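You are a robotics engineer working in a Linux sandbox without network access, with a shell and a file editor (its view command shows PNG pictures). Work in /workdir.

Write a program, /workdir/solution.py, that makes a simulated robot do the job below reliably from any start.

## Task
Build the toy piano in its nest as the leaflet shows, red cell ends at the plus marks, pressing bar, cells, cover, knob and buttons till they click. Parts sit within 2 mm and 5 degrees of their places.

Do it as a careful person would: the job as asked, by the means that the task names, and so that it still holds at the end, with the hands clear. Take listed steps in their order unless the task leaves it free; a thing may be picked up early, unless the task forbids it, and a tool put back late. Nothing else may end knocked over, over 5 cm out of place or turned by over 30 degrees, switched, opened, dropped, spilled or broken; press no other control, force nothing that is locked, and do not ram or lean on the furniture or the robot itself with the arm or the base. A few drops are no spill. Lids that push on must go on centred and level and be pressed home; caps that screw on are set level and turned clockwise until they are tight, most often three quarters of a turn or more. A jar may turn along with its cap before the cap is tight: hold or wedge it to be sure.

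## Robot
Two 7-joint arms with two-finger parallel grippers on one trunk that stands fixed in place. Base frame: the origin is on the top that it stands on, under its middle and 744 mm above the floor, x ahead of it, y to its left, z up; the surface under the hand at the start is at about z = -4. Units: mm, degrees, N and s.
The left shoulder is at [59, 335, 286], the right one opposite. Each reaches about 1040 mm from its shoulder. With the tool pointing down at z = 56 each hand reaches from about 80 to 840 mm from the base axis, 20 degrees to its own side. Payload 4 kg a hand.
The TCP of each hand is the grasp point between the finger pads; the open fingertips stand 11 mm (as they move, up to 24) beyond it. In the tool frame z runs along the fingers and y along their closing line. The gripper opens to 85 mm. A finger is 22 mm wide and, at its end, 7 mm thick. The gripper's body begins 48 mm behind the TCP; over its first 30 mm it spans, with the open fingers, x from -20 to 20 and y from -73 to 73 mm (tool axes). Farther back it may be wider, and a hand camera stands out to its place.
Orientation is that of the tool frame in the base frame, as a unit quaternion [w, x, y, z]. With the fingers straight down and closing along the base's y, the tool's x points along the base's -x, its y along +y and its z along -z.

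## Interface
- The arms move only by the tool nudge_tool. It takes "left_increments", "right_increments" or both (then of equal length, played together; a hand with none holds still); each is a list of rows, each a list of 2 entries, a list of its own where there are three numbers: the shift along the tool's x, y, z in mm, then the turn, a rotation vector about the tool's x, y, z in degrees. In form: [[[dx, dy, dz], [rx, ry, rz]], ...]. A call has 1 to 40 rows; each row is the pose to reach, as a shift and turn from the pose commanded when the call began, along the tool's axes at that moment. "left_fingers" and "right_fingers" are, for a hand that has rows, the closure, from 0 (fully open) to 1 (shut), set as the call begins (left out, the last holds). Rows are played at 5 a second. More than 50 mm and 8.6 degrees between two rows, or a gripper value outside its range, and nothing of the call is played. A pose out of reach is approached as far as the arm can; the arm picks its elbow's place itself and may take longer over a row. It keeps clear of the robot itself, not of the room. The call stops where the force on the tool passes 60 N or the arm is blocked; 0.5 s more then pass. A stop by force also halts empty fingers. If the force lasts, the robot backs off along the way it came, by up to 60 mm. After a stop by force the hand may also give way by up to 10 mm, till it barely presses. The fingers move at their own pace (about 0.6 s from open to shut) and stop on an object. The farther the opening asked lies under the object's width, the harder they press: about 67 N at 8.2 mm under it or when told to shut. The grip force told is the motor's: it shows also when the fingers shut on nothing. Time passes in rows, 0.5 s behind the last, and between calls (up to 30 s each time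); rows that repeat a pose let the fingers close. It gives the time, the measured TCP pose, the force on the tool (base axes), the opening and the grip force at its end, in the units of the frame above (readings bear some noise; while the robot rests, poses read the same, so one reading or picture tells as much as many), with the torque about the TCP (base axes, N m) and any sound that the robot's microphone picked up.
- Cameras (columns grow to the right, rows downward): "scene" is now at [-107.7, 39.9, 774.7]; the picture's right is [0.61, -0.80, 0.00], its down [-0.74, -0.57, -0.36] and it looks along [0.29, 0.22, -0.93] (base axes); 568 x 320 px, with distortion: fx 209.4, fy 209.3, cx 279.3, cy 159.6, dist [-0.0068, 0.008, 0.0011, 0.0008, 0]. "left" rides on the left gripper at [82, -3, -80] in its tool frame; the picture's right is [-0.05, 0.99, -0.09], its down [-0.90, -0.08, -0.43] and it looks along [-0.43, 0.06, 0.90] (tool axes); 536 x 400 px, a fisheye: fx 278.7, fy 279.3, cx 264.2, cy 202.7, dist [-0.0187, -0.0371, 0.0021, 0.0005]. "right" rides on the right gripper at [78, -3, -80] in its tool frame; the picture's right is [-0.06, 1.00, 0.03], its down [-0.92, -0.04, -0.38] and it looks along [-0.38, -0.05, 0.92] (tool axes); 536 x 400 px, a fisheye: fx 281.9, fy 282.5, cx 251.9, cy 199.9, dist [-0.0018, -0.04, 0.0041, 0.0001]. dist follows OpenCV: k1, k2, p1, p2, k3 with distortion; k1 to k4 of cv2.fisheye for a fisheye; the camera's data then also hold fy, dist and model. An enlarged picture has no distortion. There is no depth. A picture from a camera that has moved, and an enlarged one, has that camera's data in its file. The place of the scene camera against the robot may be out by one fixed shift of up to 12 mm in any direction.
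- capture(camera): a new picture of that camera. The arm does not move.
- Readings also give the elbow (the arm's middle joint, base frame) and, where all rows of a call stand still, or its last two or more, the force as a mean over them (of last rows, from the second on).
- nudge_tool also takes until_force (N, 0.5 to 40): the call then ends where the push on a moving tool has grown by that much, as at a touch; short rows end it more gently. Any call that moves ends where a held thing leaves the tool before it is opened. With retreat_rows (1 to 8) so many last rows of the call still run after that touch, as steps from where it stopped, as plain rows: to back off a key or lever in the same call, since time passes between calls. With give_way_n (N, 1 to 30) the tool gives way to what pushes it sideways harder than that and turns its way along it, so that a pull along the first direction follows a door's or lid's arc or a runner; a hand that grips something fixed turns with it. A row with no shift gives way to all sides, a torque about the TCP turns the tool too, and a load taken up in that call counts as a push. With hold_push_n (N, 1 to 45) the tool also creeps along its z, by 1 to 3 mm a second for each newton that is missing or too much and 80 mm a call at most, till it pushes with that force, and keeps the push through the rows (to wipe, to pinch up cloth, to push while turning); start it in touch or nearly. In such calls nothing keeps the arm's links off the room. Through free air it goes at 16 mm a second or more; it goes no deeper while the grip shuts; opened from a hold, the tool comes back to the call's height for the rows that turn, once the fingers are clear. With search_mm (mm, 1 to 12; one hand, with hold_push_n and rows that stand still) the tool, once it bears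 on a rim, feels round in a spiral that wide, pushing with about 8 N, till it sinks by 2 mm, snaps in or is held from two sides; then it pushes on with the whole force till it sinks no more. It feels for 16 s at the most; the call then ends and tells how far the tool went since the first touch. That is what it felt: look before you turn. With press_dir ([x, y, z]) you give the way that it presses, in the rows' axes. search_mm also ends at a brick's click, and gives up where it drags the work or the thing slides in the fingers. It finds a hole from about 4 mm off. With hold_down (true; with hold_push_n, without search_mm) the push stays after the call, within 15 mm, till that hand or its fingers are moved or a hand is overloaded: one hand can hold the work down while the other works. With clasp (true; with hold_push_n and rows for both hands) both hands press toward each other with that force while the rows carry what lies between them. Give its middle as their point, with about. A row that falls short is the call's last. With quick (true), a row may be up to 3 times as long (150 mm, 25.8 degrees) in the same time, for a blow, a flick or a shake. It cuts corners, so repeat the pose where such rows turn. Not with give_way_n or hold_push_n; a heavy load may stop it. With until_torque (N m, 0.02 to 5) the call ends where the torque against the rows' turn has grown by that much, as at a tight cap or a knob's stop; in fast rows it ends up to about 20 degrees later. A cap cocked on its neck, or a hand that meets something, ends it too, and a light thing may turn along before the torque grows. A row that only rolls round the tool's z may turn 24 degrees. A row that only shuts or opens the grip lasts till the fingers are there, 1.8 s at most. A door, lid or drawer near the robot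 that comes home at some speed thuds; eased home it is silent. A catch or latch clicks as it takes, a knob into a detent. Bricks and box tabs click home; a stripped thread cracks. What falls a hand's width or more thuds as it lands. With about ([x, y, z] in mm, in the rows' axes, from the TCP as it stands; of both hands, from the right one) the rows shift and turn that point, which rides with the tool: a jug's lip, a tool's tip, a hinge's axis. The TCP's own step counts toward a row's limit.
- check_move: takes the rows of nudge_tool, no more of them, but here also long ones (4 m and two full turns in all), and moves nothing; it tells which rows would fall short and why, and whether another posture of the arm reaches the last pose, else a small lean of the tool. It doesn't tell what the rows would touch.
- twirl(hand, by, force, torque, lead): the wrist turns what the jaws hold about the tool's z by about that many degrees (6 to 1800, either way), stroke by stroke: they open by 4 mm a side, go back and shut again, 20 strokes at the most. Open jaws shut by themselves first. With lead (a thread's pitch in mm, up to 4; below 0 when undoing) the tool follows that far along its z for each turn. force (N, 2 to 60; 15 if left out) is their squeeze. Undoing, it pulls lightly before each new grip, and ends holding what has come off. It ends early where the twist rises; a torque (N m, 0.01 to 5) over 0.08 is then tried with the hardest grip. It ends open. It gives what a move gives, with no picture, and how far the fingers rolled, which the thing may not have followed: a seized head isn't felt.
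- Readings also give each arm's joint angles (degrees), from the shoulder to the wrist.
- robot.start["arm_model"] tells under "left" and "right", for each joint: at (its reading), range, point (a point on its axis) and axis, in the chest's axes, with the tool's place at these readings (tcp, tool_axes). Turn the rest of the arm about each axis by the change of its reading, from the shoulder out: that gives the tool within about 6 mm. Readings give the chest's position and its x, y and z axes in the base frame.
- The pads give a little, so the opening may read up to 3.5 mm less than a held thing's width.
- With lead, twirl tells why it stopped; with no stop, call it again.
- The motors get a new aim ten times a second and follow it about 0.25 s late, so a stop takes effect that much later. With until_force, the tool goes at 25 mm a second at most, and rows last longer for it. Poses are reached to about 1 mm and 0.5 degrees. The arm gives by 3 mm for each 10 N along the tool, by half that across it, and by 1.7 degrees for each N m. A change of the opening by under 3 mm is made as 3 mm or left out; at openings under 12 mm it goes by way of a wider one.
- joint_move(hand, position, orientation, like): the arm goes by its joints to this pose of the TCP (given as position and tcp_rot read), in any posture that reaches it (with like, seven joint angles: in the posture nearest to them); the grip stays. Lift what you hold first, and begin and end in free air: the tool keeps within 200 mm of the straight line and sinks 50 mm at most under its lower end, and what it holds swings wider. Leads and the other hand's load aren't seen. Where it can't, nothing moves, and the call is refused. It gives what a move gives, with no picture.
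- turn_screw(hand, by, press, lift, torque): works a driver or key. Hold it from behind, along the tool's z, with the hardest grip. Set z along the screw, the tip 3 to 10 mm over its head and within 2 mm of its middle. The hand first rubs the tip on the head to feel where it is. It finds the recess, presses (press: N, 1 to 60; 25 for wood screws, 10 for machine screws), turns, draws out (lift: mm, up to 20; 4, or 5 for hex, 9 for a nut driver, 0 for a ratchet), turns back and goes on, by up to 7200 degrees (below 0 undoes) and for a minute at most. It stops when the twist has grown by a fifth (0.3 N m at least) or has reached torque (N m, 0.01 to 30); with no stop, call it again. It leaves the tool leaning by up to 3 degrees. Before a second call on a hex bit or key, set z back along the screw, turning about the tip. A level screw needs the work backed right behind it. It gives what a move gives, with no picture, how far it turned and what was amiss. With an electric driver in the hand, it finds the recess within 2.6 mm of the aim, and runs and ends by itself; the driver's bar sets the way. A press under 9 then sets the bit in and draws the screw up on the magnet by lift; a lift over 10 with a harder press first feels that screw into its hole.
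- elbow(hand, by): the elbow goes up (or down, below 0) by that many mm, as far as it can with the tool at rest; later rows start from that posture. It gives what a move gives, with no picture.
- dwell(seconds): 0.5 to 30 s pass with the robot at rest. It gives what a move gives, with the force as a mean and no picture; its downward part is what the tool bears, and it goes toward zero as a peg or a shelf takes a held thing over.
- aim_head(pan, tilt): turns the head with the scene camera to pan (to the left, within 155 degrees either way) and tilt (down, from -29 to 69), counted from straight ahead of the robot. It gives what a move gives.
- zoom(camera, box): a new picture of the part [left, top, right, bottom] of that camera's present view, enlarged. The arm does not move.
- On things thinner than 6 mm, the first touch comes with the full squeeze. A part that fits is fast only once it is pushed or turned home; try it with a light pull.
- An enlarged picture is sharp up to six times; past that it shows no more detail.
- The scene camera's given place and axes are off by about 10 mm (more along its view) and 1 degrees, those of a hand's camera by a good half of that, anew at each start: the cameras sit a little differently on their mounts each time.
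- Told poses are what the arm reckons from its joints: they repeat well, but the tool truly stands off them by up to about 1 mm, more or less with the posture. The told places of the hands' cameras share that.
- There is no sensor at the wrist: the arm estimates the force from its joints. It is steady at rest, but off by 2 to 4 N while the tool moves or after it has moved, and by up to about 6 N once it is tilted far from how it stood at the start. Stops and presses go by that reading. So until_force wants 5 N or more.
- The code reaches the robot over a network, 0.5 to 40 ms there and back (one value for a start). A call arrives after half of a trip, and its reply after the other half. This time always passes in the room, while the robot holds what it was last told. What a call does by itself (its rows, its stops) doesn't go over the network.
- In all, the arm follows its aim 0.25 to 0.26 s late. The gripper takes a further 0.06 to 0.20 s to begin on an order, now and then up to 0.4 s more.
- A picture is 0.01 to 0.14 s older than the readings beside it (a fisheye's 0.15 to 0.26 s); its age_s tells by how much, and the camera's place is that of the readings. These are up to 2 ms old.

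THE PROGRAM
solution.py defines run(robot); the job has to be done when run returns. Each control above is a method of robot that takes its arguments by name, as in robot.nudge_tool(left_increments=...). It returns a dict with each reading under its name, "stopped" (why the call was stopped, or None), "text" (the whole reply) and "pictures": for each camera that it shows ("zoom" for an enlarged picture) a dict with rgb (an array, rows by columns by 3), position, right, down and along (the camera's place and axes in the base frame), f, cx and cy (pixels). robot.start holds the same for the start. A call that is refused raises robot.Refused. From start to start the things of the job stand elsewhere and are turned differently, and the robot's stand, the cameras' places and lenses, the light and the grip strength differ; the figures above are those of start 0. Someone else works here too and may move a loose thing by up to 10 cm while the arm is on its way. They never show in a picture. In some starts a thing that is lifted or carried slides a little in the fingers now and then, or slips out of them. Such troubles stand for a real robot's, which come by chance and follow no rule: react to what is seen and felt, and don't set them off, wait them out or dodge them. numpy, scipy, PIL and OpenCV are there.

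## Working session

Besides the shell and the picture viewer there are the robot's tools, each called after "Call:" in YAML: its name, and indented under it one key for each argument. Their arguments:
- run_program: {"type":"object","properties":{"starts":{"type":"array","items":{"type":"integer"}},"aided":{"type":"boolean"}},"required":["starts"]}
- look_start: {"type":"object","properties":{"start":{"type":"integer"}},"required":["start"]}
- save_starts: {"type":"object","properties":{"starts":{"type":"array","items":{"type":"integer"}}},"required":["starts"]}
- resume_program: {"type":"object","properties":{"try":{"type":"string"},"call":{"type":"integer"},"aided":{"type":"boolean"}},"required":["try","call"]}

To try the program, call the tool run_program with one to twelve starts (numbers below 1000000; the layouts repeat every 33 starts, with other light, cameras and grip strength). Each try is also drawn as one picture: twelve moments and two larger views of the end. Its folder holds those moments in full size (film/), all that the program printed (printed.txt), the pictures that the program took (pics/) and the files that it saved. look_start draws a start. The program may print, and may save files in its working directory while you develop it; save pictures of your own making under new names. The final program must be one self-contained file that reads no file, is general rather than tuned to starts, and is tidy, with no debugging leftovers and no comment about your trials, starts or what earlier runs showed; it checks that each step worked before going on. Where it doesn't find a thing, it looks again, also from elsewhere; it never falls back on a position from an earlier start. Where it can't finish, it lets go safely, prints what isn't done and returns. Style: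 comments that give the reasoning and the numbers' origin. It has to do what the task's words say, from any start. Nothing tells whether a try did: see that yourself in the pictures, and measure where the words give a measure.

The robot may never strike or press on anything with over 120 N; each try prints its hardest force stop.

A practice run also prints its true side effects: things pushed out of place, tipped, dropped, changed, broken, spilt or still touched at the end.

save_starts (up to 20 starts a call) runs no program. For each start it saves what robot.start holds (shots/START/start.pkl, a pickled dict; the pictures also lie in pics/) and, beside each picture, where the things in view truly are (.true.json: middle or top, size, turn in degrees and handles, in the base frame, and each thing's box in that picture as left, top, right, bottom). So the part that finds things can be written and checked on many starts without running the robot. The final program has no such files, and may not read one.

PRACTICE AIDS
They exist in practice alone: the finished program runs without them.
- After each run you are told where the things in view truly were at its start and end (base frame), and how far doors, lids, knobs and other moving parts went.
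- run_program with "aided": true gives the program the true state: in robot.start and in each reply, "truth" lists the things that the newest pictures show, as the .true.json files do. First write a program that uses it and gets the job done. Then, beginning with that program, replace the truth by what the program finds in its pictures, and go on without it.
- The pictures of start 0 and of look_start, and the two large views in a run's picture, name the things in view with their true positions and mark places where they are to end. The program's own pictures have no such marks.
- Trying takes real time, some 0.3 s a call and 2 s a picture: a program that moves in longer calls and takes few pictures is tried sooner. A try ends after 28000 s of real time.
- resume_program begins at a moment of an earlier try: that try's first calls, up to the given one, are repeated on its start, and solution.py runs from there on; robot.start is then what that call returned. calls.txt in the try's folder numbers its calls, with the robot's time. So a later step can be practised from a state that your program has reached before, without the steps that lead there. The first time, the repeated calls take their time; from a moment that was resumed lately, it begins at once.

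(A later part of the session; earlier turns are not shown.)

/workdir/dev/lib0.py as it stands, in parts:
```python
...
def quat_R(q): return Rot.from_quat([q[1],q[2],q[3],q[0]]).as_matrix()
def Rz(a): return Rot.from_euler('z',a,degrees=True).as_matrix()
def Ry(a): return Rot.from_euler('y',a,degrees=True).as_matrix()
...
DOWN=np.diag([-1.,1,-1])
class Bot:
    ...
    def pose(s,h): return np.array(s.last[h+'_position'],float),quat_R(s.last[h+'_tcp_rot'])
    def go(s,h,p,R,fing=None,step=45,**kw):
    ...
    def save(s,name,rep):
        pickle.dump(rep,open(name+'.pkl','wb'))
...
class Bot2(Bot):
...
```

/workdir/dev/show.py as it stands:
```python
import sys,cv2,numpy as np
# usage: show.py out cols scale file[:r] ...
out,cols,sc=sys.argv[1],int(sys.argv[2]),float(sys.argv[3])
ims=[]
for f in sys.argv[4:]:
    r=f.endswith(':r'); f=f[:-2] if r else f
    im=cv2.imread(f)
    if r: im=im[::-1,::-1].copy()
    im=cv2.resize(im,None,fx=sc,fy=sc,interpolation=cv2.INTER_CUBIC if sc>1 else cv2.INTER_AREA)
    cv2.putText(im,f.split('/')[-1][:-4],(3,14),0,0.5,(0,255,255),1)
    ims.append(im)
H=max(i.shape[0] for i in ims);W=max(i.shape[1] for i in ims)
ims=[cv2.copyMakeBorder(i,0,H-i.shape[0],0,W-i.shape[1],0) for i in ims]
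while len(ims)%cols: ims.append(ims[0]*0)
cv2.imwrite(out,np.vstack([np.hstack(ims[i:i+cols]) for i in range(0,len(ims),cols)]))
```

View /workdir/v/a.png

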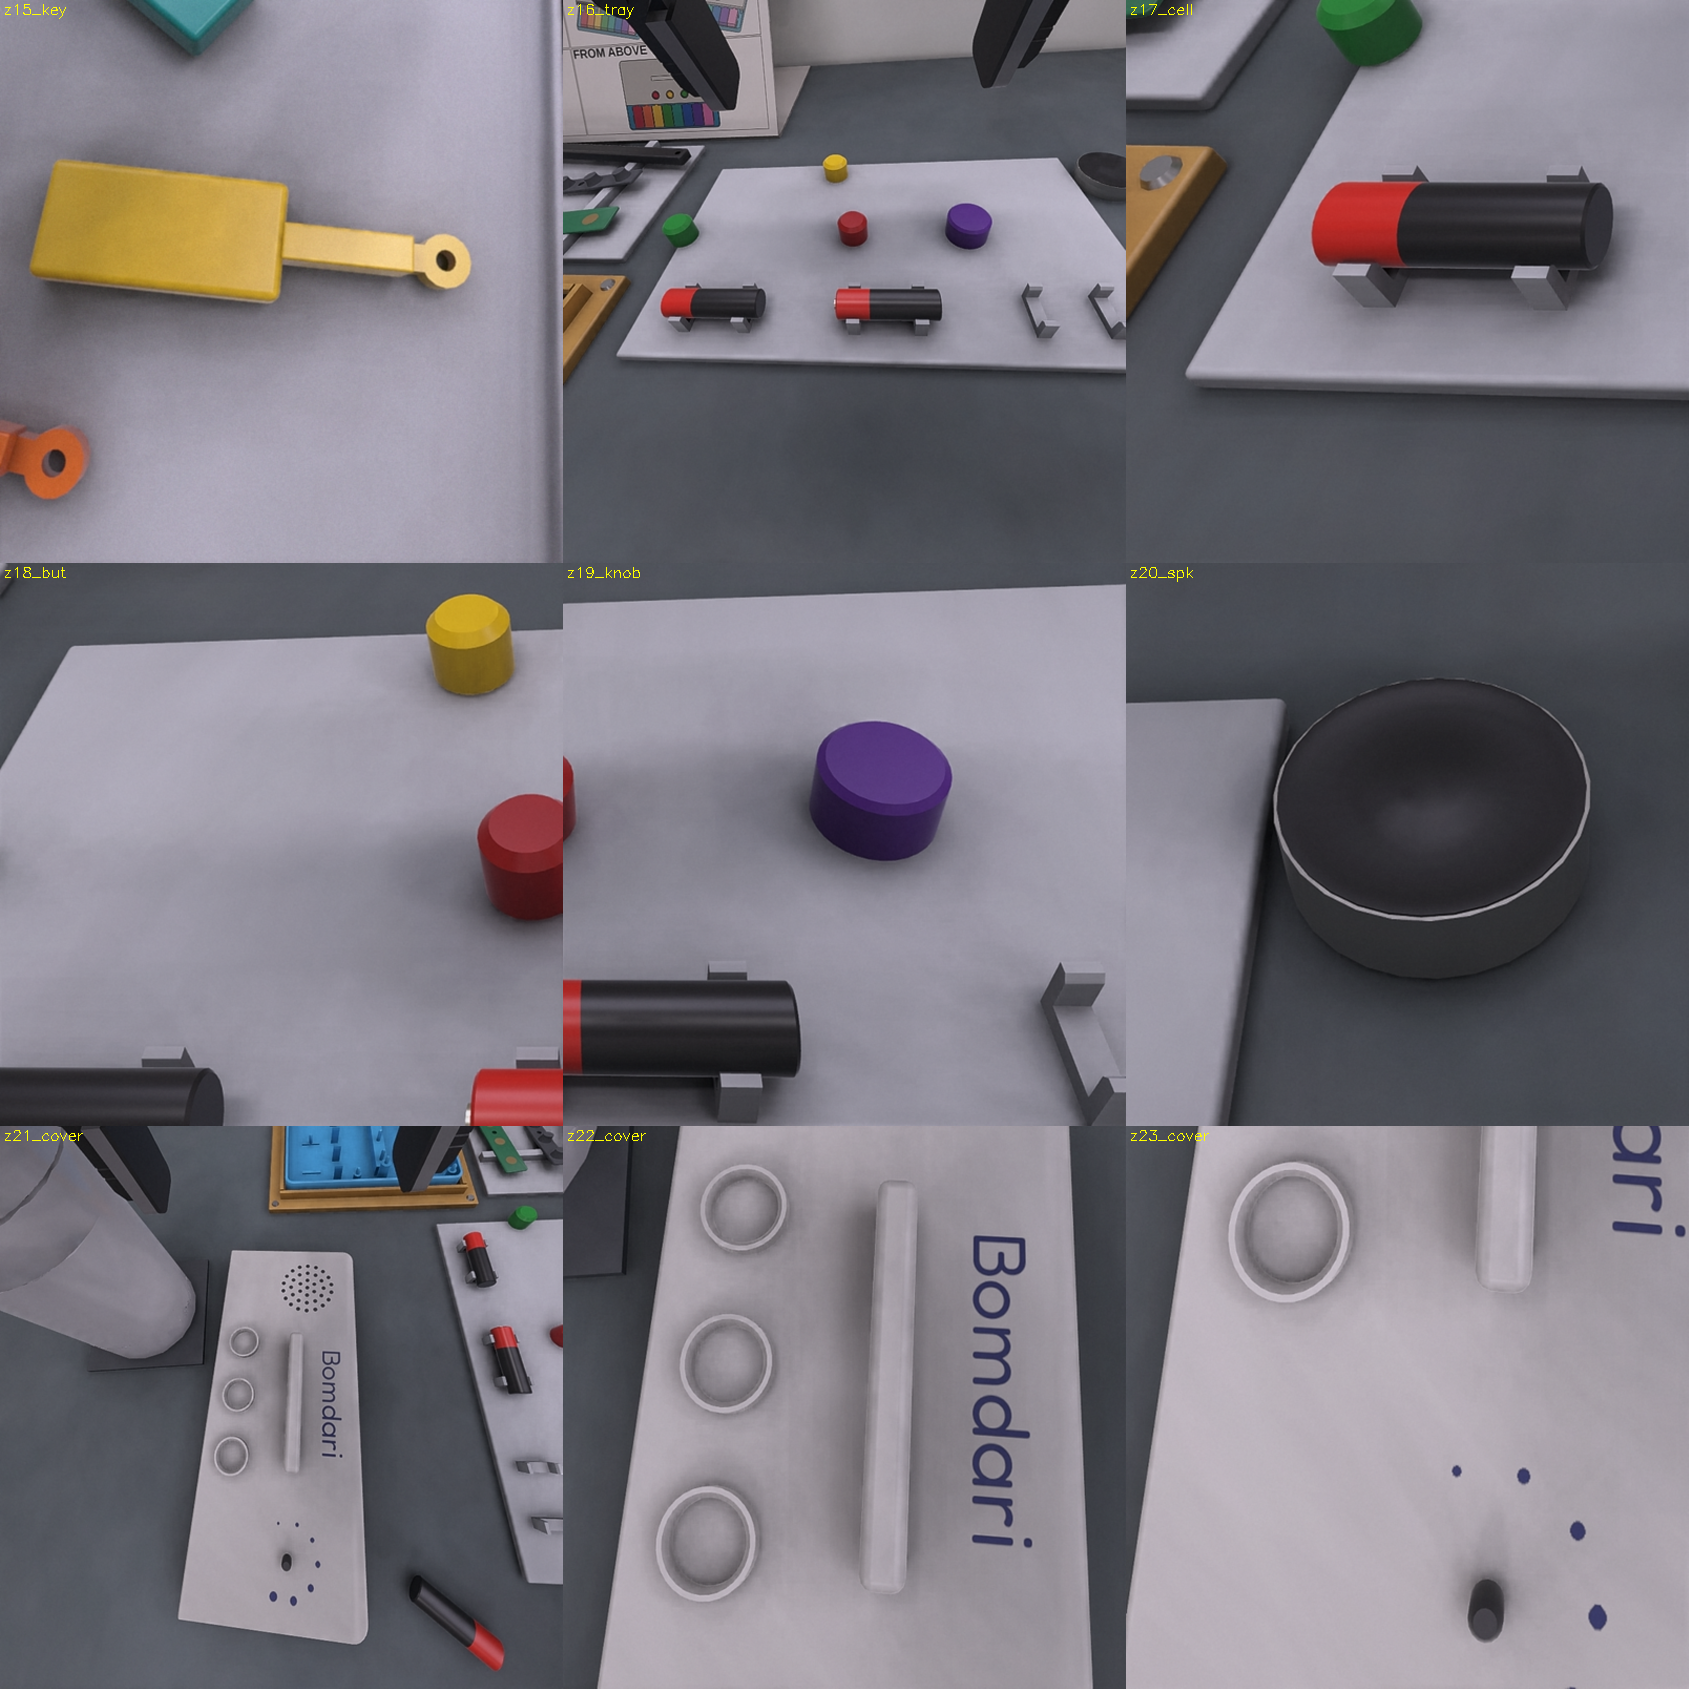

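Call:
save_starts:
  starts: [33,66,99,34,67,35,68,49,82,65,98,57,90,54,87,64,97,46,79,1000]

```text
shots/33: start.pkl, pics/000_scene.true.json, pics/000_right.true.json, pics/000_left.true.json
shots/66: start.pkl, pics/000_scene.true.json, pics/000_right.true.json, pics/000_left.true.json
shots/99: start.pkl, pics/000_scene.true.json, pics/000_right.true.json, pics/000_left.true.json
shots/34: start.pkl, pics/000_scene.true.json, pics/000_right.true.json, pics/000_left.true.json
shots/67: start.pkl, pics/000_scene.true.json, pics/000_right.true.json, pics/000_left.true.json
shots/35: start.pkl, pics/000_scene.true.json, pics/000_right.true.json, pics/000_left.true.json
shots/68: start.pkl, pics/000_scene.true.json, pics/000_right.true.json, pics/000_left.true.json
shots/49: start.pkl, pics/000_scene.true.json, pics/000_right.true.json, pics/000_left.true.json
shots/82: start.pkl, pics/000_scene.true.json, pics/000_right.true.json, pics/000_left.true.json
shots/65: start.pkl, pics/000_scene.true.json, pics/000_right.true.json, pics/000_left.true.json
shots/98: start.pkl, pics/000_scene.true.json, pics/000_right.true.json, pics/000_left.true.json
shots/57: start.pkl, pics/000_scene.true.json, pics/000_right.true.json, pics/000_left.true.json
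shots/90: start.pkl, pics/000_scene.true.json, pics/000_right.true.json, pics/000_left.true.json
shots/54: start.pkl, pics/000_scene.true.json, pics/000_right.true.json, pics/000_left.true.json
shots/87: start.pkl, pics/000_scene.true.json, pics/000_right.true.json, pics/000_left.true.json
shots/64: start.pkl, pics/000_scene.true.json, pics/000_right.true.json, pics/000_left.true.json
shots/97: start.pkl, pics/000_scene.true.json, pics/000_right.true.json, pics/000_left.true.json
shots/46: start.pkl, pics/000_scene.true.json, pics/000_right.true.json, pics/000_left.true.json
shots/79: start.pkl, pics/000_scene.true.json, pics/000_right.true.json, pics/000_left.true.json
shots/1000: start.pkl, pics/000_scene.true.json, pics/000_right.true.json, pics/000_left.true.json
```

```bash
cd /workdir && cat > dev/tr2.py <<'E'
import json,pickle,numpy as np,cv2
def T(s):
    return json.load(open(f'shots/{s}/pics/000_scene.true.json'))['things']
if __name__=='__main__':
  for grp in [(0,33,66),(16,49,82)]:
    L=[T(s) for s in grp]
    for ts in zip(*L):
        print(ts[0]['name'][:10].ljust(10),' | '.join(f"{[int(x) for x in t['centre']]} {t['yaw']:.0f} {t['tilt']} {max(t['size']):.0f}" for t in ts))
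    for s in grp:
        d=pickle.load(open(f'shots/{s}/start.pkl','rb')); print(d['left_position'],d['right_position'],d['head pan, tilt'],[(d['pictures'][c]['f'],d['pictures'][c]['rgb'].shape) for c in d['pictures']])
  print('layout: rack xy; keys rL/rR extremes; others')
  for s in range(33):
    t=T(s); 
    def rr(x): return (int(np.hypot(x['centre'][0]-60,x['centre'][1]-330)),int(np.hypot(x['centre'][0]-60,x['centre'][1]+330)))
    keys=sorted(rr(x) for x in t if 'piano key' in x['name'])
    print(s,'board',rr(t[0]),'keys',[k for k in keys if k[0]<280],keys[-1],'cover',rr(t[-1]),t[-1]['yaw'],'spk',rr(t[10]),'cells',[rr(x) for x in t if x['name']=='dry cell'])
E
python3 dev/tr2.py
```

```text
contact bo [411, 283, 10] -85 0 231 | [411, 283, 10] -85 0 231 | [411, 283, 10] -85 0 231
dome strip [462, 286, 11] -83 0 225 | [462, 286, 11] -83 0 225 | [462, 286, 11] -83 0 225
red piano  [267, 573, 7] 45 0 104 | [267, 573, 7] 45 0 104 | [267, 573, 7] 45 0 104
orange pia [419, 451, 3] -76 0 104 | [419, 451, 3] -76 0 104 | [419, 451, 3] -76 0 104
yellow pia [467, 601, 3] -117 0 104 | [467, 601, 3] -117 0 104 | [467, 601, 3] -117 0 104
green pian [315, 653, 7] 74 0 104 | [315, 653, 7] 74 0 104 | [315, 653, 7] 74 0 104
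teal piano [305, 613, 7] 66 0 104 | [305, 613, 7] 66 0 104 | [305, 613, 7] 66 0 104
blue piano [135, 551, 7] -141 0 104 | [135, 551, 7] -141 0 104 | [135, 551, 7] -141 0 104
purple pia [199, 712, 7] 73 0 104 | [199, 712, 7] 73 0 104 | [199, 712, 7] 73 0 104
pink piano [164, 669, 7] 80 0 104 | [164, 669, 7] 80 0 104 | [164, 669, 7] 80 0 104
large spea [388, -220, 2] 126 0 41 | [388, -220, 2] 126 0 41 | [388, -220, 2] 126 0 41
key bar    [504, 278, 13] 99 0 250 | [504, 278, 13] 99 0 250 | [504, 278, 13] 99 0 250
dry cell   [415, 115, 9] -84 13 52 | [415, 117, 10] -86 19 52 | [415, 114, 9] -84 13 52
dry cell   [384, -27, 13] -82 5 52 | [384, -27, 13] -82 5 52 | [384, -27, 13] -82 5 52
dry cell   [454, -149, 9] -25 13 52 | [456, -150, 9] -25 13 52 | [453, -148, 9] -25 13 52
piano cove [168, -31, 20] -73 0 262 | [168, -31, 20] -73 0 262 | [168, -31, 20] -73 0 262
[471.8, 576.9, 240.7] [375.7, 11.2, 346.8] [37.3, 68.8] [(209.4, (320, 568, 3)), (281.9, (400, 536, 3)), (278.7, (400, 536, 3))]
[400.4, 435.1, 329.9] [375.3, 26.8, 318.4] [40.0, 67.2] [(218.6, (320, 568, 3)), (284.3, (400, 536, 3)), (275.4, (400, 536, 3))]
[481.1, 513.4, 317.5] [373.0, 46.3, 296.8] [25.1, 63.1] [(252.4, (320, 568, 3)), (283.9, (400, 536, 3)), (298.5, (400, 536, 3))]
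contact bo [336, 426, 9] -85 0 215 | [336, 426, 9] -85 0 215 | [336, 426, 9] -85 0 215
dome strip [381, 431, 10] -79 0 209 | [381, 431, 10] -79 0 209 | [381, 431, 10] -79 0 209
red piano  [124, 644, 5] -62 0 96 | [124, 644, 5] -62 0 96 | [124, 644, 5] -62 0 96
orange pia [191, 797, 5] 56 0 96 | [191, 797, 5] 56 0 96 | [191, 797, 5] 56 0 96
yellow pia [427, 805, 1] 6 0 96 | [427, 805, 1] 6 0 96 | [427, 805, 1] 6 0 96
green pian [237, 715, 5] 122 0 96 | [237, 715, 5] 122 0 96 | [237, 715, 5] 122 0 96
teal piano [55, 808, 5] -89 0 96 | [55, 808, 5] -89 0 96 | [55, 808, 5] -89 0 96
blue piano [175, 905, 5] -55 0 96 | [175, 905, 5] -55 0 96 | [175, 905, 5] -55 0 96
purple pia [115, 693, 5] -71 0 96 | [115, 693, 5] -71 0 96 | [115, 693, 5] -71 0 96
pink piano [66, 733, 5] 119 0 96 | [66, 733, 5] 119 0 96 | [66, 733, 5] 119 0 96
large spea [445, 10, 5] 54 14 38 | [445, 10, 5] 54 14 38 | [445, 10, 5] 54 14 38
key bar    [426, 440, 12] -79 0 232 | [426, 440, 12] -79 0 232 | [426, 440, 12] -79 0 232
dry cell   [252, 228, 2] 82 0 48 | [252, 228, 2] 82 0 48 | [252, 228, 2] 82 0 48
dry cell   [274, 110, 2] -73 0 48 | [274, 110, 2] -73 0 48 | [274, 110, 2] -73 0 48
dry cell   [395, 48, 11] -73 5 48 | [395, 48, 11] -73 5 48 | [395, 48, 11] -73 5 48
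piano cove [139, 81, 17] -74 0 243 | [139, 81, 17] -74 0 243 | [139, 81, 17] -74 0 243
[381.2, 498.4, 316.3] [451.5, 88.1, 244.2] [51.1, 63.7] [(209.5, (320, 568, 3)), (270.1, (400, 536, 3)), (261.0, (400, 536, 3))]
[413.1, 610.2, 275.0] [376.5, 7.5, 332.6] [49.3, 65.5] [(230.0, (320, 568, 3)), (271.8, (400, 536, 3)), (271.6, (400, 536, 3))]
[414.2, 470.4, 310.8] [375.6, 26.1, 315.9] [52.1, 61.8] [(240.3, (320, 568, 3)), (282.9, (400, 536, 3)), (266.8, (400, 536, 3))]
layout: rack xy; keys rL/rR extremes; others
0 board (354, 706) keys [(233, 884)] (488, 1016) cover (376, 317) -73.0 spk (640, 345) cells [(415, 569), (482, 443), (620, 433)]
1 board (506, 474) keys [(155, 511), (213, 626), (272, 635)] (489, 746) cover (738, 195) -86.0 spk (831, 513) cells [(636, 345), (796, 366), (897, 350)]
2 board (564, 423) keys [(178, 751), (235, 473), (247, 564)] (540, 753) cover (754, 148) -97.0 spk (966, 446) cells [(706, 298), (783, 300), (899, 302)]
3 board (571, 449) keys [(224, 543)] (504, 751) cover (820, 231) 114.0 spk (927, 588) cells [(742, 390), (861, 414), (949, 471)]
4 board (459, 647) keys [(164, 669)] (608, 962) cover (457, 228) -90.0 spk (420, 384) cells [(609, 435), (550, 344), (663, 283)]
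5 board (450, 781) keys [(219, 847)] (692, 1089) cover (265, 434) -102.0 spk (410, 360) cells [(423, 583), (336, 498), (474, 422)]
6 board (547, 465) keys [(144, 516), (184, 821), (246, 690), (276, 589)] (541, 755) cover (712, 134) -91.0 spk (866, 389) cells [(699, 343), (771, 373), (887, 362)]
7 board (459, 654) keys [] (661, 973) cover (459, 241) -105.0 spk (629, 240) cells [(511, 440), (566, 381), (627, 332)]
8 board (381, 775) keys [(252, 896)] (655, 1259) cover (316, 375) -83.0 spk (622, 487) cells [(389, 622), (478, 512), (578, 424)]
9 board (373, 677) keys [(207, 867), (243, 809)] (514, 988) cover (418, 279) -95.0 spk (681, 569) cells [(442, 476), (459, 440), (587, 378)]
10 board (428, 665) keys [(107, 715)] (691, 1172) cover (425, 293) -123.0 spk (686, 455) cells [(439, 482), (511, 417), (667, 342)]
11 board (367, 751) keys [] (543, 1037) cover (355, 332) -86.0 spk (646, 605) cells [(361, 491), (447, 469), (580, 399)]
12 board (300, 703) keys [(168, 827), (205, 828), (278, 916)] (517, 1046) cover (402, 281) 82.0 spk (645, 478) cells [(371, 554), (453, 470), (573, 379)]
13 board (412, 871) keys [] (753, 1350) cover (167, 494) -163.0 spk (443, 645) cells [(365, 602), (363, 561), (439, 468)]
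14 board (479, 519) keys [(143, 519), (227, 711), (243, 780), (264, 836), (271, 665)] (533, 828) cover (587, 191) 81.0 spk (749, 495) cells [(620, 388), (711, 286), (798, 324)]
15 board (439, 658) keys [(138, 702)] (539, 1123) cover (431, 285) -96.0 spk (807, 439) cells [(526, 524), (581, 398), (645, 306)]
16 board (292, 804) keys [] (600, 1192) cover (261, 418) -74.0 spk (500, 513) cells [(217, 590), (306, 489), (437, 505)]
17 board (636, 403) keys [(217, 532), (234, 680)] (535, 683) cover (857, 280) -80.0 spk (1016, 640) cells [(801, 424), (908, 451), (963, 460)]
18 board (442, 816) keys [(135, 759)] (726, 1136) cover (262, 448) 59.0 spk (538, 632) cells [(373, 530), (411, 501), (462, 381)]
19 board (408, 705) keys [] (645, 1111) cover (378, 343) -81.0 spk (607, 390) cells [(452, 393), (516, 444), (602, 298)]
20 board (476, 824) keys [] (713, 1136) cover (309, 441) -92.0 spk (621, 653) cells [(355, 543), (458, 517), (522, 346)]
21 board (448, 610) keys [(168, 778)] (631, 926) cover (482, 213) -100.0 spk (685, 375) cells [(469, 356), (608, 351), (745, 273)]
22 board (553, 465) keys [(193, 474), (244, 636), (247, 698)] (543, 782) cover (712, 124) -93.0 spk (1013, 607) cells [(705, 343), (759, 304), (798, 263)]
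23 board (349, 704) keys [(149, 531), (191, 827)] (451, 984) cover (418, 275) -77.0 spk (571, 585) cells [(386, 547), (524, 442), (474, 362)]
24 board (623, 356) keys [(208, 455), (233, 499), (265, 604)] (541, 640) cover (854, 196) 20.0 spk (820, 408) cells [(816, 311), (905, 366), (1040, 443)]
25 board (329, 778) keys [(170, 825)] (569, 1124) cover (335, 412) -73.0 spk (529, 654) cells [(351, 595), (431, 546), (524, 386)]
26 board (416, 763) keys [] (611, 1073) cover (311, 387) -97.0 spk (679, 578) cells [(368, 528), (418, 457), (513, 447)]
27 board (409, 752) keys [(165, 762), (276, 911)] (637, 1225) cover (338, 375) 113.0 spk (629, 646) cells [(362, 540), (469, 428), (584, 385)]
28 board (586, 443) keys [(186, 682), (240, 495)] (472, 687) cover (851, 275) -156.0 spk (942, 555) cells [(808, 427), (904, 444), (999, 450)]
29 board (305, 818) keys [(183, 825)] (560, 1151) cover (271, 435) -75.0 spk (617, 648) cells [(362, 638), (328, 459), (497, 405)]
30 board (451, 623) keys [(143, 694)] (675, 973) cover (481, 240) -76.0 spk (726, 545) cells [(517, 483), (603, 363), (694, 299)]
31 board (404, 776) keys [(175, 835)] (672, 1175) cover (316, 421) 71.0 spk (721, 627) cells [(387, 539), (445, 477), (551, 348)]
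32 board (388, 834) keys [] (709, 1313) cover (210, 473) -88.0 spk (530, 640) cells [(370, 589), (386, 505), (482, 401)]
```

```bash
cd /workdir
cat > dev/tri.py <<'E'
import pickle,numpy as np,sys
from scipy.optimize import least_squares,linprog
from scipy.spatial.transform import Rotation as Rot
sys.path.insert(0,'dev')
from tr2 import T
# size ratios
names=[0,1,2,10,11,12,15]
S=np.array([[x for i in names for x in T(s)[i]['size']] for s in range(33)])
m=S.shape[1]; A=[];b=[]
for s in range(33):
    for j in range(m):
        r=np.zeros(33+m); r[s]=1;r[33+j]=1
        A+= [r,-r]; b+=[np.log(S[s,j]+.52),-np.log(S[s,j]-.52)]
eq=np.zeros((1,33+m)); eq[0,33+m-3]=1
def rng(k):
    c=np.zeros(33+m);c[k]=1
    o=[linprog(c*g,A,b,eq,[np.log(256)],bounds=(None,None)) for g in (1,-1)]
    return [round(float(np.exp(x.x[k])),4 if k<33 else 2) if x.x is not None else None for x in o]
for i,n in enumerate(names): print(T(0)[n]['name'],[rng(33+3*i+j) for j in range(3)])
sc=[np.mean(rng(s)) for s in range(33)]; print(np.round(sc,4), rng(2)); np.save('dev/scales.npy',sc)
L=pickle.load(open('runs/005_start2/log.pkl','rb'))
tb=[[5,6,7],[2,3,4]];tc=[[11,12,13],[8,9,10]]
def ray(t,u):
    c=L[t[int(u[1]//590)][int(u[0]//590)]]
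    x=535-(u[0]%590)/1.1007;y=535-(u[1]%590)/1.1007
    d=c['along']+c['right']*(x-c['cx'])/c['f']+c['down']*(y-c['cy'])/c['f']
    return c['position'],d/np.linalg.norm(d)
pts=dict(k1=((197,342),(322,252)),k2=((347,357),(459,171)),k3=((661,331),(615,435)),k4=((821,350),(789,330)),k5=((983,367),(935,243)),k6=((1142,387),(1059,169)),k7=((1453,342),(1551,229)),k8=((1605,359),(1651,168)),
barL=((77,314),(200,291)),barR=((1727,360),(1721,94)),cBL=((210,46),(93,115)),cBR=((1657,67),(1437,7)),cFL=((41,470),(271,446)),cFR=((1725,525),(1399,608)),bL=((430,894),(463,762)),bR=((1144,932),(1436,906)),
p1=((841,111),(711,184)),p2=((1090,142),(927,78)),p3=((1487,118),(1352,158)),rFL=((161,383),(298,337)),rBL=((180,326),(271,299)),rFR=((1629,411),(1697,219)),
barRsh=((1703,372),(1711,133)),cFRsh=((1703,530),(1391,638)),ringc=((297,204),(270,188)),fin5f=((894,783),(718,811)),rib3=((879,901),(900,860)),pl4=((1568,152),(1448,102)))
def tri(a,b):
    M=0;v=0
    for o,d in (a,b): Q=np.eye(3)-np.outer(d,d);M=M+Q;v=v+Q@o
    p=np.linalg.solve(M,v); return p,np.linalg.norm(np.cross(p-a[0],a[1]))
P={k:tri(ray(tb,a),ray(tc,b)) for k,(a,b) in pts.items()}
ex=P['barR'][0]-P['barL'][0];ex/=np.linalg.norm(ex)
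ey=P['cBL'][0]+P['cBR'][0]-P['cFL'][0]-P['cFR'][0];ey-=ex*(ex@ey);ey/=np.linalg.norm(ey);ez=np.cross(ex,ey)
o=(P['barR'][0]+P['barL'][0])/2; o=o+ez*((P['p2'][0]-o)@ez); R=np.array([ex,ey,ez]); print(o,R)
s=sc[2]
for k,(p,e) in P.items(): print(k,np.round(R@(p-o)/s,1),round(e,2))
def onp(t,u,z):
    a,d=ray(t,u);a=R@(a-o)/s;d=R@d; return np.round(a+d*(z-a[2])/d[2],1)
for n,t,u,z in [('m1',tb,(514,154),0),('m2',tb,(930,123),0),('m2a',tb,(910,117),0),('m2b',tb,(950,129),0),('m3',tb,(1336,99),0),('rib1a',tb,(235,919),1.5),('rib1b',tb,(280,826),1.5),('rib3a',tb,(865,952),1.5),('rib3b',tb,(893,850),1.5),
 ('fin7 foot f',tb,(1127,812),0),('fin7 foot b',tb,(1127,773),0),('cr2 f',tb,(817,234),0),('cr2 f',tb,(836,236),0),('cr3 f',tb,(905,243),0),('cr3 f',tb,(924,245),0),('ring l',tb,(188,215),5),('ring r',tb,(406,190),5),('floor front',tb,(890,1040),0),('floor back',tb,(890,68),0),('floor right',tb,(1690,500),0),('plate4 f',tb,(1537,224),0)]: print(n,onp(t,u,z))
pickle.dump((o,R,s),open('dev/b0.pkl','wb'))
E
python3 dev/tri.py
```

```text
contact board [[225.76, 226.16], [21.95, 22.1], [1.57, 1.63]]
dome strip [[219.92, 220.25], [15.95, 16.05], [8.74, 8.96]]
red piano key [[25.95, 26.08], [101.36, 101.71], [13.9, 14.09]]
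large speaker [[39.73, 40.17], [38.67, 39.16], [12.46, 12.73]]
key bar [[243.7, 244.11], [13.9, 14.09], [7.93, 8.07]]
dry cell [[50.33, 50.56], [13.9, 14.09], [14.29, 14.44]]
piano cover [[256.0, 256.0], [111.87, 112.26], [46.77, 47.09]]
[1.0238 0.9998 0.9778 1.0238 1.0238 0.9519 1.0245 0.9427 0.9768 1.0078
 0.9458 0.9792 0.985  0.9684 0.9684 1.0318 0.9498 1.02   0.93   0.9519
 1.0469 1.0238 1.0038 1.0066 1.0238 1.     1.     0.9458 1.0238 0.9332
 0.9498 0.9715 1.0238] [0.9769, 0.9786]
[301.11521624 -93.08510478   7.54913439] [[-0.06718728 -0.99763232 -0.01468387]
 [ 0.99759057 -0.0669149  -0.01831508]
 [ 0.01728914 -0.01587903  0.99972443]]
k1 [-95.4   0.2  23.7] 1.24
k2 [-69.1   0.8  22.8] 1.1
k3 [-54.1  16.7  -6.6] 9.99
k4 [-22.1  16.4  -5.8] 9.79
k5 [10.3 16.6 -5.6] 9.45
k6 [41.8 15.5 -3.8] 9.17
k7 [67.   0.2 23.7] 1.32
k8 [94.8  0.2 23.8] 1.37
barL [-112.6    0.    31.7] 0.96
barR [112.6   0.   31.7] 1.24
cBL [-113.8   63.6   21.3] 0.88
cBR [115.6  64.6  21.4] 1.24
cFL [-114.4  -24.3   21.4] 1.19
cFR [113.9 -25.5  21.3] 1.52
bL [-56.  -68.2  11. ] 1.7
bR [ 52.7 -69.4  10.9] 1.68
p1 [-18.6  59.3  -0. ] 1.07
p2 [34.3 59.2  0. ] 1.06
p3 [87.4 58.9  0.5] 1.14
rFL [-104.2   -4.9   13.2] 1.42
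rBL [-104.7    6.4   12.2] 1.13
rFR [104.4  -5.6  12.6] 1.42
barRsh [ 1.128e+02 -1.000e-01  2.400e+01] 1.41
cFRsh [114.8 -25.5  13.3] 1.45
ringc [-94.1  38.7   3.6] 1.29
fin5f [ -5.1 -38.9 -14.1] 9.21
rib3 [ -1.6 -69.1   0.4] 1.57
pl4 [97.2 45.3 15.3] 1.26
m1 [-51.4  57.9   0. ]
m2 [ 0.8 58.   0. ]
m2a [-3.5 58.9  0. ]
m2b [ 5.1 57.2  0. ]
m3 [53.9 58.2  0. ]
rib1a [-97.7 -78.5   1.5]
rib1b [-94.5 -59.6   1.5]
rib3a [ -2.8 -79.8   1.5]
rib3b [  0.9 -60.7   1.5]
fin7 foot f [ 53.3 -48.5   0. ]
fin7 foot b [ 53.4 -40.3   0. ]
cr2 f [-19.2  30.1   0. ]
cr2 f [-15.4  30.1   0. ]
cr3 f [-1.7 30.4  0. ]
cr3 f [ 2.1 30.4  0. ]
ring l [-113.3   31.5    5. ]
ring r [-71.2  43.3   5. ]
floor front [  4.2 -94.4   0. ]
floor back [-8.9 70.2  0. ]
floor right [122.1 -19.5   0. ]
plate4 f [97.2 34.   0. ]
```

```bash
cd /workdir && cat >> dev/lib0.py <<'E'
def unit(v): return v/np.linalg.norm(v,axis=-1,keepdims=True)
def wrap(a): return (np.asarray(a)+180)%360-180
class Kin:
    def __init__(s,start,h):
        m=start['arm_model'][h]; s.m=m; s.chest=np.array(start['chest position'])
        P=np.array(m['point'])+s.chest; s.sg=1 if h=='left' else -1
        s.S=np.r_[P[0,:2],P[1,2]]; s.a=np.linalg.norm(P[3]-P[1]); s.b=np.linalg.norm(P[5]-P[3]); s.c=np.linalg.norm(m['tcp']+s.chest-P[5])
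    def fk(s,q):
        m=s.m; R=np.eye(3);t=np.zeros(3)
        for i in range(7):
            r=Rot.from_rotvec(unit(np.array(m['axis'][i]))*(q[i]-m['at'][i]),degrees=True).as_matrix(); p=np.array(m['point'][i])
            t=t+R@(p-r@p);R=R@r
        return R@m['tcp']+t+s.chest,R@np.array(m['tool_axes']).T
    def ik(s,p,R,sw=0,flip=1):
        W=p-s.c*R[:,2]-s.S; d=np.linalg.norm(W); u=W/d
        c4=(d*d-s.a**2-s.b**2)/(2*s.a*s.b)
        if abs(c4)>1: return None
        up=unit(np.array([0,0,1.])-u*u[2]); up=Rot.from_rotvec(u*sw,degrees=True).apply(up)
        x=(d*d+s.a**2-s.b**2)/(2*d); E=u*x+up*np.sqrt(s.a**2-x*x)
        z=E/s.a; y=unit(np.cross(E,W-E)); A=np.c_[np.cross(y,z),y,z]
        e=Rot.from_matrix(A).as_euler('ZYZ',degrees=True); q4=np.degrees(np.arccos(c4))
        w=Rot.from_matrix((A@Ry(q4)).T@R).as_euler('ZYZ',degrees=True)
        if abs(w[0])>90 and flip==1 or flip==-1 and abs(w[0])<90: w=np.array([w[0]+180,-w[1],w[2]+180])
        return wrap([-s.sg*e[0],e[1],s.sg*e[2],q4,s.sg*w[0],w[1],s.sg*(w[2]+180)])
def quat(R):
    q=Rot.from_matrix(R).as_quat(); return [float(x) for x in (q[3],q[0],q[1],q[2])]
E
python3 - <<'E'
import sys; sys.path.insert(0,'dev')
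from lib0 import *
d=pickle.load(open('shots/0/start.pkl','rb'))
for h in('left','right'):
    k=Kin(d,h); print(k.S,k.a,k.b,k.c)
    for sw in (0,20):
        p=np.array(d[h+'_position']);R=Rz(20)@Ry(10)@quat_R(d[h+'_tcp_rot'])
        q=k.ik(p,R,sw); pp,RR=k.fk(q); print(q.round(1),d[h+'_joint angles'],(pp-p).round(1),Rot.from_matrix(RR.T@R).as_rotvec(degrees=True).round(1))
E
cat dev/lib0.py > solution.py; cat >> solution.py <<'E'
import time
def run(robot):
    b=Bot2(robot); K={h:Kin(robot.start,h) for h in ('left','right')}
    def jm(h,p,R,sw=0):
        p=np.array(p,float); q=K[h].ik(p,R,sw); t=time.time()
        try:
            b.last=robot.joint_move(hand=h,position=list(p),orientation=quat(R),like=list(q))
            print('jm',h,p.round(),np.round(b.pose(h)[0]-p,1),q.round(),b.last[h+'_joint angles'],b.last['time'],b.last['stopped'],round(time.time()-t,1))
        except robot.Refused as e: print('refused',h,p,q.round(),e)
    def chk(h,p,R):
        p0,R0=b.pose(h); d=R0.T@(np.array(p,float)-p0); rv=Rot.from_matrix(R0.T@R).as_rotvec(degrees=True); t=time.time()
        r=robot.check_move(**{h+'_increments':[[list(d*i/10),list(rv*i/10)] for i in range(1,11)]}); print('chk',p,{k:v for k,v in r.items() if k not in('truth','pictures','text')},round(time.time()-t,2))
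    jm('left',[360,330,150],Rz(180)@DOWN)
    chk('left',[340,330,100],Rz(180)@DOWN)
    chk('left',[160,330,20],Rz(180)@DOWN)
    for t in (20,30,40):
        jm('left',[260,330,90],Ry(t)@Rz(180)@DOWN)
        chk('left',[60,330,90],Ry(t)@Rz(180)@DOWN)
    for yaw in (90,15):
      for t in (30,40,50):
        jm('left',[260,330,90],Ry(t)@Rz(yaw)@DOWN)
        chk('left',[60,330,90],Ry(t)@Rz(yaw)@DOWN)
    jm('left',[400,330,150],Rz(-15)@DOWN)
    jm('left',[60,700,150],Rz(180)@DOWN)
    jm('left',[100,0,150],Rz(0)@DOWN)
    chk('left',[-100,0,150],Rz(0)@DOWN)
    jm('left',[300,0,150],Rz(180)@DOWN)
    chk('left',[-100,0,150],Rz(180)@DOWN)
    jm('left',[400,330,150],DOWN,30)
    b.go('left',[400,330,100],DOWN); print(b.last['text'])
    b.go('left',[400,330,60],DOWN); print(b.last['left_joint angles'])
    jm('right',[300,0,150],DOWN)
    b.go('right',[300,0,80],DOWN); print(b.last['right_joint angles'])
    for i in range(4):
        b.last=robot.dwell(seconds=0.5); print(b.last['right_position'],b.last['right_tcp_rot'],b.last['right_ft_force'])
    chk('right',[400,330,80],DOWN)
E
```

```text
[ 60.  330.  285.7] 420.83988641762556 314.37840256607956 309.50006462034867
[ -29.8   33.5    0.    73.4    1.7   83.  -170.5] [-13.8, 27.4, 26.9, 85.5, -12.8, 70.1, -137.6] [ 0.6 -1.2 -0. ] [0. 0. 0.]
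[ -12.8   36.2   31.3   73.4  -14.5   84.5 -156.9] [-13.8, 27.4, 26.9, 85.5, -12.8, 70.1, -137.6] [ 5.2  1.8 -3.9] [0. 0. 0.]
[  60.  -330.   285.7] 420.8050142286805 314.4837674666214 309.5006462028796
[ 44.4  28.1   0.   62.9  -4.2  98.  155.3] [47.5, 21.0, 0.7, 73.1, -0.3, 85.8, 133.2] [-1.   0.8  0.1] [-0. -0. -0.]
[ 27.1  30.6 -33.1  62.9  10.2  98.6 143.3] [47.5, 21.0, 0.7, 73.1, -0.3, 85.8, 133.2] [-5.2 -3.7  3.6] [-0.  0. -0.]
```

Call:
run_program:
  starts: [2]
  aided: true

```text
start 2: the program ran to its end; ended at 90 s after 37 calls; force stops 0; side effects: none; picture: runs/007_start2/film.png
truly, at the start (base frame, mm): contact board middle [419.0, -106.0, 10.0], turned -86.0 degrees; dome strip middle [473.0, -110.0, 11.0], turned -94.0 degrees; red piano key middle [222.0, 404.0, 3.0], turned 110.0 degrees; orange piano key middle [333.0, 257.0, 6.0], turned 100.0 degrees; yellow piano key middle [268.0, 195.0, 6.0], turned 106.0 degrees; green piano key middle [431.0, 260.0, 6.0], turned 8.0 degrees; teal piano key middle [344.0, 131.0, 6.0], turned -109.0 degrees; blue piano key middle [587.0, 209.0, 3.0], turned 154.0 degrees; purple piano key middle [396.0, 380.0, 6.0], turned -79.0 degrees; pink piano key middle [182.0, 128.0, 3.0], turned 23.0 degrees; large speaker middle [445.0, -556.0, 2.0], turned 63.0 degrees; key bar middle [512.0, -128.0, 13.0], turned 79.0 degrees; dry cell middle [358.0, -311.0, 12.0], turned 87.0 degrees; dry cell middle [353.0, -397.0, 12.0], turned 87.0 degrees; dry cell middle [275.0, -543.0, 3.0], turned -38.0 degrees; piano cover middle [182.0, -415.0, 19.0], turned -97.0 degrees
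truly, at the end (base frame, mm): contact board middle [419.0, -106.0, 10.0], turned -86.0 degrees; dome strip middle [473.0, -110.0, 11.0], turned -94.0 degrees; red piano key middle [222.0, 404.0, 3.0], turned 110.0 degrees; orange piano key middle [333.0, 257.0, 6.0], turned 100.0 degrees; yellow piano key middle [268.0, 195.0, 6.0], turned 106.0 degrees; green piano key middle [431.0, 260.0, 6.0], turned 8.0 degrees; teal piano key middle [344.0, 131.0, 6.0], turned -109.0 degrees; blue piano key middle [587.0, 209.0, 3.0], turned 154.0 degrees; purple piano key middle [396.0, 380.0, 6.0], turned -79.0 degrees; pink piano key middle [182.0, 128.0, 3.0], turned 23.0 degrees; large speaker middle [445.0, -556.0, 2.0], turned 63.0 degrees; key bar middle [512.0, -128.0, 13.0], turned 79.0 degrees; dry cell middle [358.0, -311.0, 12.0], turned 87.0 degrees; dry cell middle [353.0, -397.0, 12.0], turned 87.0 degrees; dry cell middle [275.0, -543.0, 3.0], turned -38.0 degrees; piano cover middle [182.0, -415.0, 19.0], turned -97.0 degrees
 (row 2: the arm would meet the robot's body; short by 17.0 mm and 0.0 degrees; no clear posture reaches the last pose from here; it does with the tool turned by [11.0, -11.0, 0.0] degrees about the base axes)"} 0.32
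jm left [300.   0. 150.] [0.1 0.1 0. ] [ 54.  24.   0. 107.   0.  48. -54.] [53.4, 24.4, -0.1, 107.4, -0.3, 48.1, -53.2] 73.7 None 3.6
chk [-100, 0, 150] {'stopped': None, 'left hand would fall short': "row 7, 8, 9, 10 (row 7: the arm would meet the robot's body; short by 20.0 mm and 0.0 degrees; no clear posture reaches the last pose from here; it does with the tool turned by [30.0, 0.0, 0.0] degrees about the base axes)"} 0.36
jm left [400. 330. 150.] [0.2 0.4 0. ] [  47.   30.   65.  119.  -34.   52. -143.] [48.1, 27.5, 66.2, 121.0, -32.5, 51.9, -143.3] 78.9 None 2.5
left -> [400 330 100] [399.8, 329.9, 99.9] None 79.8
time: 79.8
left_position: [399.8, 329.9, 99.9]
left_tcp_rot: [-0.001, -0.001, 1.0, 0.001]
left_ft_force: [0.0, 0.5, -1.2]
left_torque: [-0.28, -0.07, 0.07]
left_opening: 85.2
left_grip_force: 0.1
left_joint angles: [41.7, 33.0, 58.5, 124.6, -41.1, 44.7, -136.0]
left_elbow: [240.0, 181.1, 636.1]
right_position: [481.4, -252.3, 334.9]
right_tcp_rot: [0.002, 0.001, 1.0, 0.001]
right_ft_force: [0.0, -0.2, 0.1]
right_torque: [0.03, 0.01, 0.0]
right_opening: 85.2
right_grip_force: 0.1
right_joint angles: [-31.2, 30.4, -69.9, 80.8, 28.4, 87.9, 143.1]
right_elbow: [233.1, -446.0, 651.6]
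left joints allow a turn about the tool's z of: [360.0, -70.0]
chest position: [0.0, 0.1, 285.8]
chest axes: [[1.0, 0.0, 0.0], [0.0, 1.0, 0.0], [0.0, 0.0, 1.0]]
head pan, tilt: [-7.5, 62.3]
left -> [400 330  60] [399.4, 329.5, 59.7] None 80.6
[36.5, 37.5, 51.6, 126.6, -48.9, 39.1, -129.2]
jm right [300.   0. 150.] [ 0.5 -0.6  0.5] [ 54.  24.   0. 107.   0.  48. 126.] [53.7, 24.3, -0.1, 107.4, 0.2, 48.3, 126.0] 85.1 None 2.2
right -> [300   0  80] [299.5, 0.3, 79.4] None 86.0
[53.2, 32.0, -1.1, 111.8, 1.1, 36.4, 125.0]
[299.5, 0.8, 79.2] [0.0, 0.001, 1.0, -0.001] [-0.3, 0.7, 1.3]
[299.5, 0.8, 79.3] [0.0, 0.001, 1.0, -0.001] [-0.3, 0.6, 1.2]
[299.5, 0.8, 79.3] [0.0, 0.001, 1.0, -0.001] [-0.3, 0.7, 1.2]
[299.5, 0.7, 79.3] [0.0, 0.001, 1.0, -0.001] [-0.3, 0.7, 1.3]
chk [400, 330, 80] {'stopped': None, 'right hand would fall short': 'row 7, 8, 9, 10 (row 7: the arm would meet the other arm; short by 7.0 mm and 0.0 degrees; no clear posture reaches the last pose from here; it does with the tool turned by [30.0, 0.0, 0.0] degrees about the base axes)'} 0.34
```

```bash
cd /workdir && cat $(ls -d runs/* | tail -1)/printed.txt | cut -c1-700 | grep -v '^right_\|^chest'
```

```text
jm left [360. 330. 150.] [-0.3 -0.3  0.2] [  0.  13.   0. 126.   0.  41.  -0.] [1.3, 12.8, 2.1, 126.0, -1.0, 41.4, 1.3] 7.7 None 3.3
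chk [340, 330, 100] {'stopped': None, 'every row is in reach': ''} 0.22
chk [160, 330, 20] {'stopped': None, 'left hand would fall short': 'row 5, 6, 7, 8, 9, 10 (row 5: joint 4 at its end (1 is at the shoulder); short by 11.0 mm and 0.0 degrees; no clear posture reaches the last pose from here; it does with the tool turned by [-21.0, 21.0, 0.0] degrees about the base axes)'} 0.14
jm left [260. 330.  90.] [-0.4 -0.1  0.3] [  0.  25.   0. 131.  -0.  44.  -0.] [0.0, 24.8, 0.0, 131.0, 0.3, 44.2, -0.3] 9.1 None 0.6
chk [60, 330, 90] {'stopped': None, 'left hand would fall short': 'row 5, 6, 7, 8, 9, 10 (row 5: joint 4 at its end (1 is at the shoulder); short by 16.0 mm and 0.0 degrees; no clear posture reaches the last pose from here)'} 0.14
jm left [260. 330.  90.] [0.6 0.1 0. ] [  0.  32.   0. 123.  -0.  55.  -0.] [-0.2, 32.0, 0.1, 123.0, 0.0, 55.2, 0.4] 10.4 None 0.7
chk [60, 330, 90] {'stopped': None, 'left hand would fall short': 'row 7, 8, 9, 10 (row 7: joint 4 at its end (1 is at the shoulder); short by 17.0 mm and 0.0 degrees; no clear posture reaches the last pose from here)'} 0.14
jm left [260. 330.  90.] [ 0.2  0.  -0.3] [  0.  39.   0. 116.  -0.  65.  -0.] [0.0, 39.1, 0.3, 115.9, 0.0, 64.9, 0.4] 11.7 None 0.6
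chk [60, 330, 90] {'stopped': None, 'left hand would fall short': "row 8, 9, 10 (row 8: the arm would meet the robot's body; short by 16.0 mm and 0.0 degrees; no clear posture reaches the last pose from here)"} 0.16
jm left [260. 330.  90.] [ 0.2 -0.1  0.4] [  0.  32.   0. 123.  -0.  55.  90.] [-2.1, 31.9, -2.7, 123.1, 1.5, 55.1, 87.9] 16.9 None 2.3
chk [60, 330, 90] {'stopped': None, 'left hand would fall short': "row 5, 6, 7, 8, 9, 10 (row 5: the arm would meet the robot's body; short by 9.0 mm and 0.0 degrees; no clear posture reaches the last pose from here)"} 0.3
jm left [260. 330.  90.] [ 0.4 -0.3  0.1] [  0.  39.   0. 116.  -0.  65.  90.] [0.1, 39.3, 0.4, 115.6, -0.1, 65.3, 90.5] 18.2 None 0.6
chk [60, 330, 90] {'stopped': None, 'left hand would fall short': "row 5, 6, 7, 8, 9, 10 (row 5: the arm would meet the robot's body; short by 4.0 mm and 0.0 degrees; no clear posture reaches the last pose from here)"} 0.17
jm left [260. 330.  90.] [0.2 0.  0.4] [  0.  47.   0. 109.  -0.  75.  90.] [-0.1, 46.6, 0.3, 108.7, -0.1, 74.8, 90.5] 19.4 None 0.6
chk [60, 330, 90] {'stopped': None, 'left hand would fall short': "row 6, 7, 8, 9, 10 (row 6: the arm would meet the robot's body; short by 19.0 mm and 0.0 degrees; no clear posture reaches the last pose from here)"} 0.16
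jm left [260. 330.  90.] [0.3 0.3 0. ] [  0.  32.   0. 123.  -0.  55. 165.] [-2.2, 31.9, -2.6, 123.2, 1.5, 54.8, 163.2] 23.9 None 2.0
chk [60, 330, 90] {'stopped': None, 'left hand would fall short': "row 6, 7, 8, 9, 10 (row 6: the arm would meet the robot's body; short by 6.0 mm and 0.0 degrees; no clear posture reaches the last pose from here)"} 0.31
jm left [260. 330.  90.] [-0.2  0.4 -0.1] [  0.  39.   0. 116.  -0.  65. 165.] [-1.1, 39.4, -1.1, 115.6, 0.7, 65.2, 164.3] 25.2 None 0.6
chk [60, 330, 90] {'stopped': None, 'left hand would fall short': "row 7, 8, 9, 10 (row 7: the arm would meet the robot's body; short by 9.0 mm and 0.0 degrees; no clear posture reaches the last pose from here)"} 0.15
jm left [260. 330.  90.] [0.1 0.2 0. ] [  0.  47.   0. 109.  -0.  75. 165.] [-1.2, 46.7, -1.3, 108.6, 0.7, 74.6, 164.2] 26.4 None 0.6
chk [60, 330, 90] {'stopped': None, 'left hand would fall short': "row 7, 8, 9, 10 (row 7: the arm would meet the robot's body; short by 7.0 mm and 0.0 degrees; no clear posture reaches the last pose from here)"} 0.15
jm left [400. 330. 150.] [ 0.6 -0.2 -0.4] [   0.   17.    0.  119.    0.   43. -165.] [1.3, 17.3, 1.8, 119.3, -0.6, 43.7, -164.1] 43.6 None 7.6
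jm left [ 60. 700. 150.] [ 0.  -0.4 -0.2] [-90.  20.   0. 114.   0.  45.  90.] [-90.7, 20.3, -0.5, 114.3, 0.0, 45.3, 90.4] 57.2 None 6.4
jm left [100.   0. 150.] [-0.2  0.4  0.2] [ 83.  16.   0. 121.   0.  43.  97.] [79.9, 16.4, -3.9, 120.7, 1.8, 43.0, 95.0] 65.4 None 3.9
chk [-100, 0, 150] {'stopped': None, 'left hand would fall short': "row 2, 3, 4, 5, 6, 7, 8, 9, 10 (row 2: the arm would meet the robot's body; short by 17.0 mm and 0.0 degrees; no clear posture reaches the last pose from here; it does with the tool turned by [11.0, -11.0, 0.0] degrees about the base axes)"} 0.32
jm left [300.   0. 150.] [0.1 0.1 0. ] [ 54.  24.   0. 107.   0.  48. -54.] [53.4, 24.4, -0.1, 107.4, -0.3, 48.1, -53.2] 73.7 None 3.6
chk [-100, 0, 150] {'stopped': None, 'left hand would fall short': "row 7, 8, 9, 10 (row 7: the arm would meet the robot's body; short by 20.0 mm and 0.0 degrees; no clear posture reaches the last pose from here; it does with the tool turned by [30.0, 0.0, 0.0] degrees about the base axes)"} 0.36
jm left [400. 330. 150.] [0.2 0.4 0. ] [  47.   30.   65.  119.  -34.   52. -143.] [48.1, 27.5, 66.2, 121.0, -32.5, 51.9, -143.3] 78.9 None 2.5
left -> [400 330 100] [399.8, 329.9, 99.9] None 79.8
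time: 79.8
left_position: [399.8, 329.9, 99.9]
left_tcp_rot: [-0.001, -0.001, 1.0, 0.001]
left_ft_force: [0.0, 0.5, -1.2]
left_torque: [-0.28, -0.07, 0.07]
left_opening: 85.2
left_grip_force: 0.1
left_joint angles: [41.7, 33.0, 58.5, 124.6, -41.1, 44.7, -136.0]
left_elbow: [240.0, 181.1, 636.1]
left joints allow a turn about the tool's z of: [360.0, -70.0]
head pan, tilt: [-7.5, 62.3]
left -> [400 330  60] [399.4, 329.5, 59.7] None 80.6
[36.5, 37.5, 51.6, 126.6, -48.9, 39.1, -129.2]
jm right [300.   0. 150.] [ 0.5 -0.6  0.5] [ 54.  24.   0. 107.   0.  48. 126.] [53.7, 24.3, -0.1, 107.4, 0.2, 48.3, 126.0] 85.1 None 2.2
right -> [300   0  80] [299.5, 0.3, 79.4] None 86.0
[53.2, 32.0, -1.1, 111.8, 1.1, 36.4, 125.0]
[299.5, 0.8, 79.2] [0.0, 0.001, 1.0, -0.001] [-0.3, 0.7, 1.3]
[299.5, 0.8, 79.3] [0.0, 0.001, 1.0, -0.001] [-0.3, 0.6, 1.2]
[299.5, 0.8, 79.3] [0.0, 0.001, 1.0, -0.001] [-0.3, 0.7, 1.2]
[299.5, 0.7, 79.3] [0.0, 0.001, 1.0, -0.001] [-0.3, 0.7, 1.3]
chk [400, 330, 80] {'stopped': None, 'right hand would fall short': 'row 7, 8, 9, 10 (row 7: the arm would meet the other arm; short by 7.0 mm and 0.0 degrees; no clear posture reaches the last pose from here; it does with the tool turned by [30.0, 0.0, 0.0] degrees about the base axes)'} 0.34
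```

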